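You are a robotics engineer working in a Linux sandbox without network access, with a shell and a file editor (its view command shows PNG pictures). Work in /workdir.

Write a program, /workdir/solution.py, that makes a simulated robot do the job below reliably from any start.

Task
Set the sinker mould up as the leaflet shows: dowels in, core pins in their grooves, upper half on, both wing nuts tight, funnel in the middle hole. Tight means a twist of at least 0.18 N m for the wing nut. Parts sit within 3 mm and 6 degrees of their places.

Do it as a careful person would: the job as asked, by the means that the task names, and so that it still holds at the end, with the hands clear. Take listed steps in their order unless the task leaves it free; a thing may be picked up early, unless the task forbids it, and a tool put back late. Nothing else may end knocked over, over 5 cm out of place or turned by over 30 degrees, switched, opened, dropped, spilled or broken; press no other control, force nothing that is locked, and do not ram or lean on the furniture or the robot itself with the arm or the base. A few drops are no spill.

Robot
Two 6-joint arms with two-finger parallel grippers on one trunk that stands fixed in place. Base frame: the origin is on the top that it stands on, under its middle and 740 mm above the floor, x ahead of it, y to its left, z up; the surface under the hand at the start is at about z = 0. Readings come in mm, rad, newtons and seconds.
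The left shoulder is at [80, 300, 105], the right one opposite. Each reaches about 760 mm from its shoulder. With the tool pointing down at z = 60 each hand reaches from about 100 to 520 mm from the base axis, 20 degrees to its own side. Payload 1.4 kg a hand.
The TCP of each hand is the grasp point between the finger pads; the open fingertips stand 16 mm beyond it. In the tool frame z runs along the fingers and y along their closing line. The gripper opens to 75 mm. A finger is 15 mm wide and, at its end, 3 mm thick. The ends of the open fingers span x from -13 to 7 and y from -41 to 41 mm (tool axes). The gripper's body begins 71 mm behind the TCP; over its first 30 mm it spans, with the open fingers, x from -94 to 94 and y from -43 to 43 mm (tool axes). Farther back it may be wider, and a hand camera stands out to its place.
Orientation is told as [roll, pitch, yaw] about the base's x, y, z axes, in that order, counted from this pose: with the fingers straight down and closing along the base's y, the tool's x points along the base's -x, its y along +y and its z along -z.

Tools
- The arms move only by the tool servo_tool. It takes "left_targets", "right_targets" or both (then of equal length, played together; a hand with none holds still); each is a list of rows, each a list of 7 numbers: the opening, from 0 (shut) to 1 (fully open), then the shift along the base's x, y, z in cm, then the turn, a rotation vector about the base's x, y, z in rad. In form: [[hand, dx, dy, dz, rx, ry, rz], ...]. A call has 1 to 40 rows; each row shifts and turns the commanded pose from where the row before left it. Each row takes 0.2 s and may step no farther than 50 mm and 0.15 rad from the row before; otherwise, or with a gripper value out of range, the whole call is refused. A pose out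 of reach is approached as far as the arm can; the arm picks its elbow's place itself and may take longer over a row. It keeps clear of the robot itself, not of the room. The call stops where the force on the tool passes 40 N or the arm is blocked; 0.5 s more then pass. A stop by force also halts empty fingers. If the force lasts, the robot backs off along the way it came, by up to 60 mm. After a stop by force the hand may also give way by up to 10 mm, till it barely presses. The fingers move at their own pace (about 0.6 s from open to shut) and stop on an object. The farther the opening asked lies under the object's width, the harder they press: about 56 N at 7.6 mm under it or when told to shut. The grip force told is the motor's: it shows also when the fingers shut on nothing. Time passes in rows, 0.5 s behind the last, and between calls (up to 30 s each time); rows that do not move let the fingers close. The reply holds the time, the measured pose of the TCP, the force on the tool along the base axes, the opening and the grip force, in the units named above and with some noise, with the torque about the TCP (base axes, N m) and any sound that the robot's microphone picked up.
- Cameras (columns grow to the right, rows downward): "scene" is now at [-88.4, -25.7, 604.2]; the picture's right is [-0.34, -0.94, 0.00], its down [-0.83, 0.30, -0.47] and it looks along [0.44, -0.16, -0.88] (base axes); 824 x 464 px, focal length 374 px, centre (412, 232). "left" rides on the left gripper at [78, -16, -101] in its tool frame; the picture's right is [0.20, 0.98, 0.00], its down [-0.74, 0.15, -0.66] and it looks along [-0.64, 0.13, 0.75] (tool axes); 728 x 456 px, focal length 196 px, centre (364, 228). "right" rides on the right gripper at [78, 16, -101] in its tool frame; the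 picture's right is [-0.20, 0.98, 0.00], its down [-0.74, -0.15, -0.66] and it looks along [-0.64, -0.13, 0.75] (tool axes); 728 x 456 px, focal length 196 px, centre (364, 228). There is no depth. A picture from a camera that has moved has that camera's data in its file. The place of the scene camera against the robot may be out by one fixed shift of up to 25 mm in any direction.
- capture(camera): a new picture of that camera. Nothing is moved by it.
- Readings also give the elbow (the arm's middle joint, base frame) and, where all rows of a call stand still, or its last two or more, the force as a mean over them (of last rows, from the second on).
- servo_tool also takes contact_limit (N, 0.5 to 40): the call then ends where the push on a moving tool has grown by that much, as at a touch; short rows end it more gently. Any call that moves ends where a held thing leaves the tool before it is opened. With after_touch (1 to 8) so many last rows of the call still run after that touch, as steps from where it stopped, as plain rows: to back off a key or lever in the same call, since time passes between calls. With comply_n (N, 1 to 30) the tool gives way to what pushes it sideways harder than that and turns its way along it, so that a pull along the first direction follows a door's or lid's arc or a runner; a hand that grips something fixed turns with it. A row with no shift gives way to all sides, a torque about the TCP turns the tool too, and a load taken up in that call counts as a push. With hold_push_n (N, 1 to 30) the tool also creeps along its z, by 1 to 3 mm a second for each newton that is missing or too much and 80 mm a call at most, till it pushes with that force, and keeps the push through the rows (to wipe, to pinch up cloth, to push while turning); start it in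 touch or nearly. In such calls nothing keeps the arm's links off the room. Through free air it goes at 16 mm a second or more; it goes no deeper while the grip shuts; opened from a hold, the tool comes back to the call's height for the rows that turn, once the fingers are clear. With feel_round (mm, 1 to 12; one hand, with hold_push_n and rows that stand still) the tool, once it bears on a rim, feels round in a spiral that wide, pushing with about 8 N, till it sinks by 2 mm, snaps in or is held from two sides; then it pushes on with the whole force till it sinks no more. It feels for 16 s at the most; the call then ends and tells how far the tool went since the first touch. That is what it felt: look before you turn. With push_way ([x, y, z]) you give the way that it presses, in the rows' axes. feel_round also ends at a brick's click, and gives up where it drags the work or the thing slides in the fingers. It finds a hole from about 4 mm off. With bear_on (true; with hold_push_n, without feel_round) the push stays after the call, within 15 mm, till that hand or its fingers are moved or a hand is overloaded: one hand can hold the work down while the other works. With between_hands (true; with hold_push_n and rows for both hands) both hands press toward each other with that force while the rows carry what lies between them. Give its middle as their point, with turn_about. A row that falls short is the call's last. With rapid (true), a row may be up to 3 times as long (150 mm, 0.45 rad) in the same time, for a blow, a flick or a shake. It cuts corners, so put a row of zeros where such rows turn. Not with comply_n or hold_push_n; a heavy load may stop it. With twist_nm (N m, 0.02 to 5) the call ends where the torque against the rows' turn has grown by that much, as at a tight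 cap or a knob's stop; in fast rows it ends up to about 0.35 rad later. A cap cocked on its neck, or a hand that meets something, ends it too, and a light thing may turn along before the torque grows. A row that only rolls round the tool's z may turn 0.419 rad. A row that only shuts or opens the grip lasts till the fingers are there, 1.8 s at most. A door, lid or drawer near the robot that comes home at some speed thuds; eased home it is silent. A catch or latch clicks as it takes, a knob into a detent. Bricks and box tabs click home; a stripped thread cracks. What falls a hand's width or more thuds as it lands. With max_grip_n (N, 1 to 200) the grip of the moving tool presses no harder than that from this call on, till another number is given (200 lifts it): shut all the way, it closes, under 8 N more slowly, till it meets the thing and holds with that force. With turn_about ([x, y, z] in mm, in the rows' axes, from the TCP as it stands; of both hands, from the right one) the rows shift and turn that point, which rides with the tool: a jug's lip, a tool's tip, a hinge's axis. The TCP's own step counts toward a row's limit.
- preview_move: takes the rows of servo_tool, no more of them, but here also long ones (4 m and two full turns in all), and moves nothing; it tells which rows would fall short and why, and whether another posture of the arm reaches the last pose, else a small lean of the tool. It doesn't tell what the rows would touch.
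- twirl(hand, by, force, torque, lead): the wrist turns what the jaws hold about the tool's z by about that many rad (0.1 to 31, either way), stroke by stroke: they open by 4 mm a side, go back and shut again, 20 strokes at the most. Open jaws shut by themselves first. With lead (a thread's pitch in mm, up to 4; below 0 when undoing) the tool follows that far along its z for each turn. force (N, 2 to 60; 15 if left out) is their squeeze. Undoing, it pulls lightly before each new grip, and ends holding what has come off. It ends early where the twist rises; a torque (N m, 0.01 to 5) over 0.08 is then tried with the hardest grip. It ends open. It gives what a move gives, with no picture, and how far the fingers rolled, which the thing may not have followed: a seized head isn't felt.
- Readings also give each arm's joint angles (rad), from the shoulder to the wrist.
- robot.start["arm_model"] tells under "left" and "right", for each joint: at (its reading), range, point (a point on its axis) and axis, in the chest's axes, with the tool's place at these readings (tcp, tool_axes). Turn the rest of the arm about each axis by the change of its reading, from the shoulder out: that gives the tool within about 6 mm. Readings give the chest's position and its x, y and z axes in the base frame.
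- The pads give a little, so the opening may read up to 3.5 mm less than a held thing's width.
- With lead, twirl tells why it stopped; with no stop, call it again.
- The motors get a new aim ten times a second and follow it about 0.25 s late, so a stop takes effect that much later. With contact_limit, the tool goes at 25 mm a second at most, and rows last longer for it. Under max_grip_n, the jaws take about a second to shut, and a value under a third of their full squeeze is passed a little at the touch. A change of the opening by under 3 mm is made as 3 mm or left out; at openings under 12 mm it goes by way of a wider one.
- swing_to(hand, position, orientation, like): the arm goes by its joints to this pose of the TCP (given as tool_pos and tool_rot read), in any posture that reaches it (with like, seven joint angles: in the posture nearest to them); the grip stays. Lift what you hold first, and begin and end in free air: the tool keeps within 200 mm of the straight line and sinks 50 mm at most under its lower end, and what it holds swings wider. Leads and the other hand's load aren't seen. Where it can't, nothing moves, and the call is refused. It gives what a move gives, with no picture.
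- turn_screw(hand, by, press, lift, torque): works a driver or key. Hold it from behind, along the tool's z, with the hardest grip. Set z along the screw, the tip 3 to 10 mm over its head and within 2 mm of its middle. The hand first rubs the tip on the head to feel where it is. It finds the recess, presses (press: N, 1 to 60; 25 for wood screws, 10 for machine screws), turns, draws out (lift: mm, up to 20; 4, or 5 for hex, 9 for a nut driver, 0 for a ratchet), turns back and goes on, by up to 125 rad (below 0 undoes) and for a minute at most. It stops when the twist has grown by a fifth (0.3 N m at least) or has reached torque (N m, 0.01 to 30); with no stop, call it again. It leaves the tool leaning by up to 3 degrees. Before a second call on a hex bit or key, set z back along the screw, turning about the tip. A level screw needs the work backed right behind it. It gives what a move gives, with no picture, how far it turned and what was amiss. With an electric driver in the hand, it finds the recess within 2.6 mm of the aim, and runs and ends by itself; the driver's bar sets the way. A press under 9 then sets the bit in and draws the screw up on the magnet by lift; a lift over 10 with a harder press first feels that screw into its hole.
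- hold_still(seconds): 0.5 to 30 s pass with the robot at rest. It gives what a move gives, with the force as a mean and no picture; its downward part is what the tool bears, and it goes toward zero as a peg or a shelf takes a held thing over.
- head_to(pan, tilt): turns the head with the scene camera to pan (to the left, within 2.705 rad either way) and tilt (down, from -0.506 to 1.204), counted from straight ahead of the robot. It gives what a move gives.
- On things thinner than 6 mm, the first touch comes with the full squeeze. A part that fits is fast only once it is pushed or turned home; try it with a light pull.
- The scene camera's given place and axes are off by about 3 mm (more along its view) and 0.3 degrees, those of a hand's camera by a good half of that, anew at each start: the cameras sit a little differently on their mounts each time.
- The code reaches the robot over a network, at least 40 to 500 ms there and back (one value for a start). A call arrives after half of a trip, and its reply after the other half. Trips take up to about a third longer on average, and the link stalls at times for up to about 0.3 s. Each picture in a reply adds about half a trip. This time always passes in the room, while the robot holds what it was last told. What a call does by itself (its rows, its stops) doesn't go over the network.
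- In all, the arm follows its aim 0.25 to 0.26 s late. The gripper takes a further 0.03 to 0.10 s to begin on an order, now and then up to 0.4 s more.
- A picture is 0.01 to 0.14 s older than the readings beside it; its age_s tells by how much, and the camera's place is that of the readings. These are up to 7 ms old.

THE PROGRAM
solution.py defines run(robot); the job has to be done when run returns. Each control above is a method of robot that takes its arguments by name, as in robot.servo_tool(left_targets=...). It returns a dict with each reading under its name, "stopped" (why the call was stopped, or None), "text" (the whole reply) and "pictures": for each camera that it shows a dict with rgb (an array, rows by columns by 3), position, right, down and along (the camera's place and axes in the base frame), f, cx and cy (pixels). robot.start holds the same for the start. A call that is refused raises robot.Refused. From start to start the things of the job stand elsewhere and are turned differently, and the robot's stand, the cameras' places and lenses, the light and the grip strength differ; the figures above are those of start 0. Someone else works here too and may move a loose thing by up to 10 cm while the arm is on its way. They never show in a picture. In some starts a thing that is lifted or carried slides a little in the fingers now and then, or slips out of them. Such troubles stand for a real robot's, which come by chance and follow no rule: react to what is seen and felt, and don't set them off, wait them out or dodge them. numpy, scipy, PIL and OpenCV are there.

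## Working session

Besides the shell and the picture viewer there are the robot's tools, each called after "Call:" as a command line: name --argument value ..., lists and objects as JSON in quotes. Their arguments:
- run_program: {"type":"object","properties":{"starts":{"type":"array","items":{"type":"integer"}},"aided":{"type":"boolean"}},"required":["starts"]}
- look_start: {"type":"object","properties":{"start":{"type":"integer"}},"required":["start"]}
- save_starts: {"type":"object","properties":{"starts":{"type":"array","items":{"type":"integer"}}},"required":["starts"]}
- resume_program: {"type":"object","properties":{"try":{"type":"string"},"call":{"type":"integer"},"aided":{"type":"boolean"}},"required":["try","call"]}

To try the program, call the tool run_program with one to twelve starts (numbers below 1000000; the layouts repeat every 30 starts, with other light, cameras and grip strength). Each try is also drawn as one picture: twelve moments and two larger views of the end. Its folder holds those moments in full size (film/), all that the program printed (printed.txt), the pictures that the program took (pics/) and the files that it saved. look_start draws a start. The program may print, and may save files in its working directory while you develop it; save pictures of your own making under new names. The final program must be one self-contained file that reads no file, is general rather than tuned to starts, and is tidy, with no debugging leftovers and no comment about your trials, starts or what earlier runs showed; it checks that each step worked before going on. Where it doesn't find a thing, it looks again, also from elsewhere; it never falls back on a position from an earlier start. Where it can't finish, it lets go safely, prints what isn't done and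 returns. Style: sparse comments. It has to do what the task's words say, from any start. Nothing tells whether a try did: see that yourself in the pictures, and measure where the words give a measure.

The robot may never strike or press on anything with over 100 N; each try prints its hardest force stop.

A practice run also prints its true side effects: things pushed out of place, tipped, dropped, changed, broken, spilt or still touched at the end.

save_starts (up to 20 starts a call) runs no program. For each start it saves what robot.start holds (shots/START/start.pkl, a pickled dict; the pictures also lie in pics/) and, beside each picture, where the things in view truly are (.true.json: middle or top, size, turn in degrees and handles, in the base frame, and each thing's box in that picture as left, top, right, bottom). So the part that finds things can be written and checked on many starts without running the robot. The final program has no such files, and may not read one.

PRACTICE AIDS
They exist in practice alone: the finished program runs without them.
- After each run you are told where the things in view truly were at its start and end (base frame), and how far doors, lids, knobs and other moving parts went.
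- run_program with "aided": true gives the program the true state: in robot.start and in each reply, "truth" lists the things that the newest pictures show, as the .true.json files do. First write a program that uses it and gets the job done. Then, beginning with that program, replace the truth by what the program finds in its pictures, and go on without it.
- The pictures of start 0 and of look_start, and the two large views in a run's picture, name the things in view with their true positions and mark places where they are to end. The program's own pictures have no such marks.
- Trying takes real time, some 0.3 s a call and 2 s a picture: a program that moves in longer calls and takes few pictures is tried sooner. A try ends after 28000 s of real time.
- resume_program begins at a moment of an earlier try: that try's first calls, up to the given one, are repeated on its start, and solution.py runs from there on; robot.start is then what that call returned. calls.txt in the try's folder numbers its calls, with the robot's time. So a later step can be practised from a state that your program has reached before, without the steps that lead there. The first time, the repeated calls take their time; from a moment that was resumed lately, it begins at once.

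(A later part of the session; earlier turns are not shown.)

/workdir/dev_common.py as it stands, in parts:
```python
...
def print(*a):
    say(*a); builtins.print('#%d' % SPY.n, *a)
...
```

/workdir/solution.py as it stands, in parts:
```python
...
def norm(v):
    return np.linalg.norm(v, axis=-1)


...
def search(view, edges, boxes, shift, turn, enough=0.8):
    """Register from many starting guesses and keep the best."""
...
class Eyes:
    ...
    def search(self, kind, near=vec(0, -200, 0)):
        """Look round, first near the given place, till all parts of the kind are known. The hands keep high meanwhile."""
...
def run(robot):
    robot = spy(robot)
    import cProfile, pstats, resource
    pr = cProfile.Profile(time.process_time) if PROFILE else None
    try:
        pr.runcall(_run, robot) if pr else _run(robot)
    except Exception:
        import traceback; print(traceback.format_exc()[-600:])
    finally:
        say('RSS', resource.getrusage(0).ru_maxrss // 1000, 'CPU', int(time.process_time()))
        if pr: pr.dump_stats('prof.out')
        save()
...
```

```bash
cd /workdir && sed -i "s/import traceback; print(traceback.format_exc()\[-600:\])/import traceback; t = traceback.format_exc(); print('cap' if t.endswith('cap\\\\n') else t[-600:])/" dev_common.py && cat > t_h.py <<'E'
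import sys,re,numpy as np
rows=[]
for run in sys.argv[1:]:
    cur=None
    for l in open(f'runs/{run}/notes.txt'):
        l=re.sub(r'\s+',' ',l).replace('[ ','[').replace(' ]',']').strip()
        if l.startswith('PLAN'):
            w=l.split(); cur=dict(run=run[-7:],test=w[1]=='TEST',plan=l,p=int(re.search(r' p(-?\d+)',l).group(1)),tune=tuple(map(float,w[-4:])),tries=0,fail=None); rows.append(cur)
        elif cur is not None:
            v=lambda k=0:np.array(re.findall(r'\[([^]]*)\]',l)[k].split(),float)
            if 'at grip' in l: cur.update(tries=cur['tries']+1,miss=v(0),shift=v(1),roll=float(l.split()[-1]),n=l.split()[0])
            elif ' shut ' in l: cur.update(S=v(0)[:3],gap=float(l.split()[-1]))
            elif 'lifted' in l and 'err' in l: cur.update(err=v(1),held=v(2))
            elif 'Setback' in l: cur['fail']=l[:60]
        if l.startswith('RSS'): print(run,l)
T=[r for r in rows if r['test'] and 'gap' in r]
print(len(rows),'moves',len(T),'tests',sum(bool(r['fail']) for r in T),'failed; others failed',sum(bool(r['fail']) for r in rows if not r['test']))
def stat(name,R):
    E=[np.linalg.norm(r['err']) for r in R if 'err' in r]
    print(name,len(R),'fail',sum(bool(r['fail']) for r in R),'gap %.2f'%np.median([r['gap'] for r in R]),'low',sum(r['gap']<37.45 for r in R),'err %.1f/%.1f'%(np.median(E),np.percentile(E,90)),'S %.1f'%np.median([np.linalg.norm(r['S']) for r in R]),'tries %.2f'%np.mean([r['tries'] for r in R]))
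for k,name in enumerate(('play','roll','fwd','press')):
    for x in sorted({r['tune'][k] for r in T}): stat('%s=%s'%(name,x),[r for r in T if r['tune'][k]==x])
for s in (1,-1): stat('p%+d'%s,[r for r in T if r['p']*s>0])
print('rolls',np.percentile([abs(r['roll']) for r in T],[10,50,90,100]))
for r in rows:
    if r['fail']: print(r['run'],r.get('n'),r['test'],'p',r['p'],r['tune'],r.get('miss'),r.get('roll'),r.get('S'),r.get('gap'),r['fail'][8:])
E
python3 t_h.py 026_start{0,4,7,8,10,19} | cut -c1-190; python3 -c "
import pstats;p=pstats.Stats('runs/026_start0/prof.out');p.sort_stats('cumtime').print_stats(26)" | tail -28 | awk '{print $1,$2,$4,$6}' | sed 's/solution.py://' | paste - - 
```

```text
026_start0 RSS 425 CPU 149
026_start4 RSS 506 CPU 155
026_start7 RSS 528 CPU 135
026_start8 RSS 502 CPU 149
026_start10 RSS 539 CPU 159
026_start19 RSS 435 CPU 155
153 moves 74 tests 17 failed; others failed 4
play=4.0 47 fail 9 gap 37.70 low 6 err 1.3/2.6 S 1.4 tries 1.49
play=9.0 27 fail 8 gap 37.80 low 4 err 1.3/2.4 S 1.5 tries 1.33
roll=0.0 35 fail 8 gap 37.70 low 8 err 1.2/2.4 S 1.0 tries 1.54
roll=0.25 39 fail 9 gap 38.10 low 2 err 1.4/2.9 S 1.6 tries 1.33
fwd=-1.0 37 fail 13 gap 37.70 low 6 err 1.3/2.8 S 1.5 tries 1.38
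fwd=1.5 37 fail 4 gap 37.80 low 4 err 1.3/2.4 S 1.4 tries 1.49
press=0.3 40 fail 9 gap 37.80 low 4 err 1.3/2.9 S 1.5 tries 1.27
press=2.5 34 fail 8 gap 37.75 low 6 err 1.1/2.3 S 1.5 tries 1.62
p+1 58 fail 13 gap 37.80 low 7 err 1.2/2.6 S 1.6 tries 1.34
p-1 16 fail 4 gap 37.75 low 3 err 1.5/2.3 S 0.9 tries 1.75
rolls [12.  15.5 17.  22. ]
_start0 #125 True p 30 (9.0, 0.0, -1.0, 2.5) [ 1.8  1.  -2.1] -12.0 [-2.  -1.6 -0.1] 37.4 the wing nut slipped out of the fingers
_start0 #174 True p 30 (9.0, 0.25, -1.0, 0.3) [ 1.  -0.4 -2.1] -15.0 [ 0.9 -0.4  0.1] 38.2 the wing nut slipped out of the fingers
_start0 #260 True p -30 (4.0, 0.25, -1.0, 0.3) [-1.4 -0.9 -1.5] -11.0 [ 2.7  3.4 -0.5] 12.2 the fingers closed to 12 mm on the wing nut
_start0 #418 False p 0 (6.0, 0.2, 0.0, 1.5) [-0.9  0.1  0.5] -16.0 [-0.3  0.5 -1.4] 19.8 the wing nut slipped out of the fingers
_start0 #525 True p 30 (9.0, 0.25, -1.0, 0.3) [-0.3 -0.9 -1.5] -16.0 [ 2.   2.5 -0.8] 37.8 the wing nut slipped out of the fingers
_start0 #765 True p 30 (9.0, 0.0, -1.0, 0.3) [ 0.7 -0.5 -1.5] 13.0 [-0.5  0.5  0.1] 37.8 the wing nut slipped out of the fingers
_start4 #365 True p 30 (9.0, 0.25, 1.5, 2.5) [-1.5  0.7 -0.5] 15.0 [ 0.4  2.7 -0.6] 38.1 no free way for the right hand
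_start4 #765 True p 30 (4.0, 0.25, 1.5, 0.3) [ 0.   0.1 -1.4] 15.0 [ 0.   2.  -0.4] 38.1 no free way for the right hand
_start7 #394 True p 30 (4.0, 0.25, -1.0, 0.3) [ 0.1 -0.7 -1.1] 14.0 [-1.6 -0.  -0.5] 37.9 the wing nut slipped out of the fingers
_start7 #719 True p -30 (9.0, 0.0, -1.0, 0.3) [ 1.5 -0.2  0.1] 11.0 [2.7 6.1 8.2] 24.6 the fingers closed to 25 mm on the wing nut
_start8 #494 True p 30 (4.0, 0.25, 1.5, 2.5) [ 0.4  0.  -0.3] 17.0 [-0.9  0.2 -0.3] 38.0 the right hand was stopped: stopped in row 13 (right
_start8 #572 True p 30 (4.0, 0.0, -1.0, 2.5) [ 1.  -0.3  1.7] -11.0 [-1.4 -0.2 -0.1] 37.7 the wing nut slipped out of the fingers
_start8 #623 False p 0 (6.0, 0.2, 0.0, 1.5) [-1.1 -0.8  1.7] -11.0 [ 2.2  0.4 -0.4] 37.7 the right hand was stopped: stopped in row 10 (right
_start8 #743 False p 0 (6.0, 0.2, 0.0, 1.5) [-1.8 -0.2  1.7] -11.0 [ 1.  -0.  -0.1] 37.7 the right hand was stopped: stopped in row 15 (right
start10 #166 True p -30 (9.0, 0.25, -1.0, 2.5) [-1.   1.   0.1] 16.0 [0.7 3.9 8.8] 24.8 the fingers closed to 25 mm on the wing nut
start10 #221 True p -30 (4.0, 0.25, -1.0, 2.5) [-0.6  0.3  0. ] 17.0 [-0.6  1.3 -0.1] 37.7 the wing nut slipped out of the fingers
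start10 #299 True p 30 (4.0, 0.0, -1.0, 0.3) [ 0.4 -0.6 -0.9] 17.0 [-0.4 -1.1 -0. ] 37.7 the wing nut slipped out of the fingers
start10 #443 True p 30 (9.0, 0.0, -1.0, 0.3) [ 0.6  0.7 -0.6] 14.0 [3.8 4.2 0.3] 14.1 the fingers closed to 14 mm on the wing nut
start19 #234 False p 0 (6.0, 0.2, 0.0, 1.5) [ 0.4 -0.4  0.7] -16.0 [ 1.3 -0.8 -1.9] 0.0 the fingers closed to 0 mm on the wing nut
start19 #283 True p 30 (4.0, 0.0, -1.0, 2.5) [-0.2  1.  -0.5] -11.0 [-0.   0.4  0. ] 37.4 the right hand was stopped: stopped in row 23 (right
start19 #604 True p 30 (4.0, 0.0, 1.5, 2.5) [-0.6 -0.4 -2.9] -16.0 [3.8 7.8 6.5] 25.4 the fingers closed to 25 mm on the wing nut
1 0.049 148.635 2132(_run)	95/83 0.401 72.632 787(locate)
32 0.022 68.334 1534(examine)	223 0.010 39.440 2097(look)
4 0.001 37.609 1587(adopt)	1 0.000 36.066 1610(survey)
223 0.007 33.691 1253(look)	70645 5.807 32.656 675(overlap)
223 0.049 30.746 958(look)	1294 0.304 28.400 763(fit)
26 0.008 28.232 1714(take)	4 0.004 27.935 1517(candidates)
78 0.003 24.128 1503(glance)	20695 0.724 24.043 751(centred)
26 0.008 23.373 1685(close_in)	7143 0.179 20.255 705(matches)
20854 0.065 19.425 742(agreement)	21060 0.403 18.158 735(coverage)
221 0.604 17.140 913(learn)	350448 3.222 14.481 261(project)
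968038 5.152 12.963 51(pose)	554574 2.975 12.201 57(inv)
7011 2.163 11.305 638(outline)	1367848 9.434 9.434 {method
378 0.035 9.248 1160(relief)	292 0.082 9.184 350(register)
   	   
```

```bash
cd /workdir && ls -la src && wc -l src/*.py && cat mk.sh && cat dev_common.py
```

```text
total 128
drwxr-xr-x  2 agent agent  4096 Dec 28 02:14 .
drwxr-xr-x 10 agent agent  4096 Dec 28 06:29 ..
-rw-r--r--  1 agent agent  5634 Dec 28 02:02 a_kin.py
-rw-r--r--  1 agent agent 10457 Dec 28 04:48 b_view.py
-rw-r--r--  1 agent agent  2650 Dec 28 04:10 c_board.py
-rw-r--r--  1 agent agent  8304 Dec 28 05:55 d_parts.py
-rw-r--r--  1 agent agent 12402 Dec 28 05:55 e_find.py
-rw-r--r--  1 agent agent 10314 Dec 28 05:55 f_hand.py
-rw-r--r--  1 agent agent 10917 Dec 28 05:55 g_bench.py
-rw-r--r--  1 agent agent 12061 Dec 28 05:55 h_plan.py
-rw-r--r--  1 agent agent  7033 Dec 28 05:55 i_eyes.py
-rw-r--r--  1 agent agent 13813 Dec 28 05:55 j_skill.py
-rw-r--r--  1 agent agent  5324 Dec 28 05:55 k_job.py
  161 src/a_kin.py
  226 src/b_view.py
   52 src/c_board.py
  159 src/d_parts.py
  242 src/e_find.py
  211 src/f_hand.py
  203 src/g_bench.py
  218 src/h_plan.py
  148 src/i_eyes.py
  303 src/j_skill.py
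  123 src/k_job.py
 2046 total
#!/bin/bash
cd /workdir; cat src/[a-y]_*.py "$@" > solution.py; python3 -m py_compile solution.py


import pickle, time, builtins
OUT = []
PROFILE = False
cv2.setNumThreads(1)
CAP = 1700
def say(*a):
    OUT.append(' '.join(str(x) for x in a))
def print(*a):
    say(*a); builtins.print('#%d' % SPY.n, *a)
np.set_printoptions(precision=2, suppress=True, linewidth=170)
DEG = vec(1, 1, 1, 57.3, 57.3, 57.3)
LOG = []
NAMES = {'funnel': 'pouring funnel', 'wing nut': 'wing nut', 'dowel': 'steel dowel', 'core pin': 'core pin', 'upper half': 'upper mould half'}
class Spy:
    def __init__(self, robot):
        self.r, self.start, self.Refused, self.truth, self.n = robot, robot.start, robot.Refused, robot.start.get('truth', []), 0
        b = [t for t in self.truth if t['name'] == 'casting board']
        self.b = vec(*b[0]['centre'][:2], 0) if b else np.zeros(3)
    def __getattr__(self, name):
        def call(**kw):
            self.n += 1
            if self.n > CAP: raise RuntimeError('cap')
            r = getattr(self.r, name)(**kw)
            if name == 'capture': self.truth = r.get('truth', [])
            else:
                if r.get('stopped') or 'sound' in r['text'].lower() or 'heard' in r['text'].lower(): say('   #%d' % self.n, name, 'STOP', r.get('stopped'), [l for l in r['text'].split('\n') if 'sound' in l.lower() or 'heard' in l.lower()])
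            return r
        return call
    def true(self, kind, p):
        c = [t for t in self.truth if t['name'] == NAMES[kind.name]]
        if not c: return None
        t = min(c, key=lambda t: norm(vec(*t['centre']) - self.b - p))
        return vec(*t['centre']) - self.b, t['tilt'], t['yaw']
SPY = None
def spy(robot):
    global SPY
    SPY = Spy(robot)
    return SPY
def flush():
    with open('log.pkl', 'ab') as f:
        while LOG: pickle.dump(LOG.pop(0), f)
def keep(view, tag='', **kw):
    flush()
    ok, jpg = cv2.imencode('.png', view.picture['rgb'])
    LOG.append(dict(pic=dict(view.picture, rgb=None), png=jpg, T=view.T, tool=view.tool, gap=getattr(view, 'gap', 0), tag=tag, n=SPY.n,
                    truth=[dict(t, centre=vec(*t['centre']) - SPY.b) for t in SPY.truth],
                    gains=view.rgb.sum((0, 1)) / view.picture['rgb'].sum((0, 1)), hidden=np.packbits(view.hidden > 0), **kw))
_look, _over = Bench.look, Bench.overview
def look(self, hand, *a, **k):
    v = _look(self, hand, *a, **k); keep(v, hand.side, parts=[(p.kind.name, p.T) for p in self.parts], fit=v.fit, jump=v.jump)
    if norm(v.jump[:3]) > 3 and len(hand.sightings) > 4 or v.doubt > 1.9: say('#%d' % SPY.n, 'JUMP', hand.side, (v.jump * DEG).round(1), v.fit, '%.1f' % v.doubt)
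    return v
def over(self):
    v = _over(self); keep(v, 'scene', base=self.base, leaflet=self.leaflet); return v
Bench.look, Bench.overview = look, over
def tilt(T): return np.degrees(np.arccos(np.clip(T[2, 2], -1, 1)))
def note(what, part, score=0, T=None, *more):
    if T is None: return say('#%d' % SPY.n, what, part.kind.name, 'none')
    t = SPY.true(part.kind, T[:3, 3])
    say('#%d' % SPY.n, what, part.kind.name, '%.2f' % score, T[:3, 3].round(1), 't%.0f' % tilt(T), '' if t is None else '| err %s t%s' % ((T[:3, 3] - t[0]).round(1), t[1]), *more)
def save():
    flush(); open('notes.txt', 'w').write('\n'.join(OUT) + '\n')
def state(tag, h, T=None):
    say('#%d' % SPY.n, tag, h.side[0], h.T[:3, 3].round(1) if T is None else (gap_to(T, h.T) * DEG).round(1), 'F', h.force.round(1), 'M', h.torque, 'gap', h.gap)
def show(T):
    return '%d,%d,%d y%d p%d r%d' % (*T[:3, 3], np.degrees(np.arctan2(-T[0, 1], T[1, 1])), np.degrees(np.arcsin(-T[2, 0])), np.degrees(np.arcsin(T[2, 1])))
def mark(c):
    LOG[-1].update(held=c.held, kind=c.kind.name, carry=id(c), width=c.move.width)
_run = run
def run(robot):
    robot = spy(robot)
    import cProfile, pstats, resource
    pr = cProfile.Profile(time.process_time) if PROFILE else None
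    try:
        pr.runcall(_run, robot) if pr else _run(robot)
    except Exception:
        import traceback; t = traceback.format_exc(); print('cap' if t.endswith('cap\n') else t[-600:])
    finally:
        say('RSS', resource.getrusage(0).ru_maxrss // 1000, 'CPU', int(time.process_time()))
        if pr: pr.dump_stats('prof.out')
        save()
```

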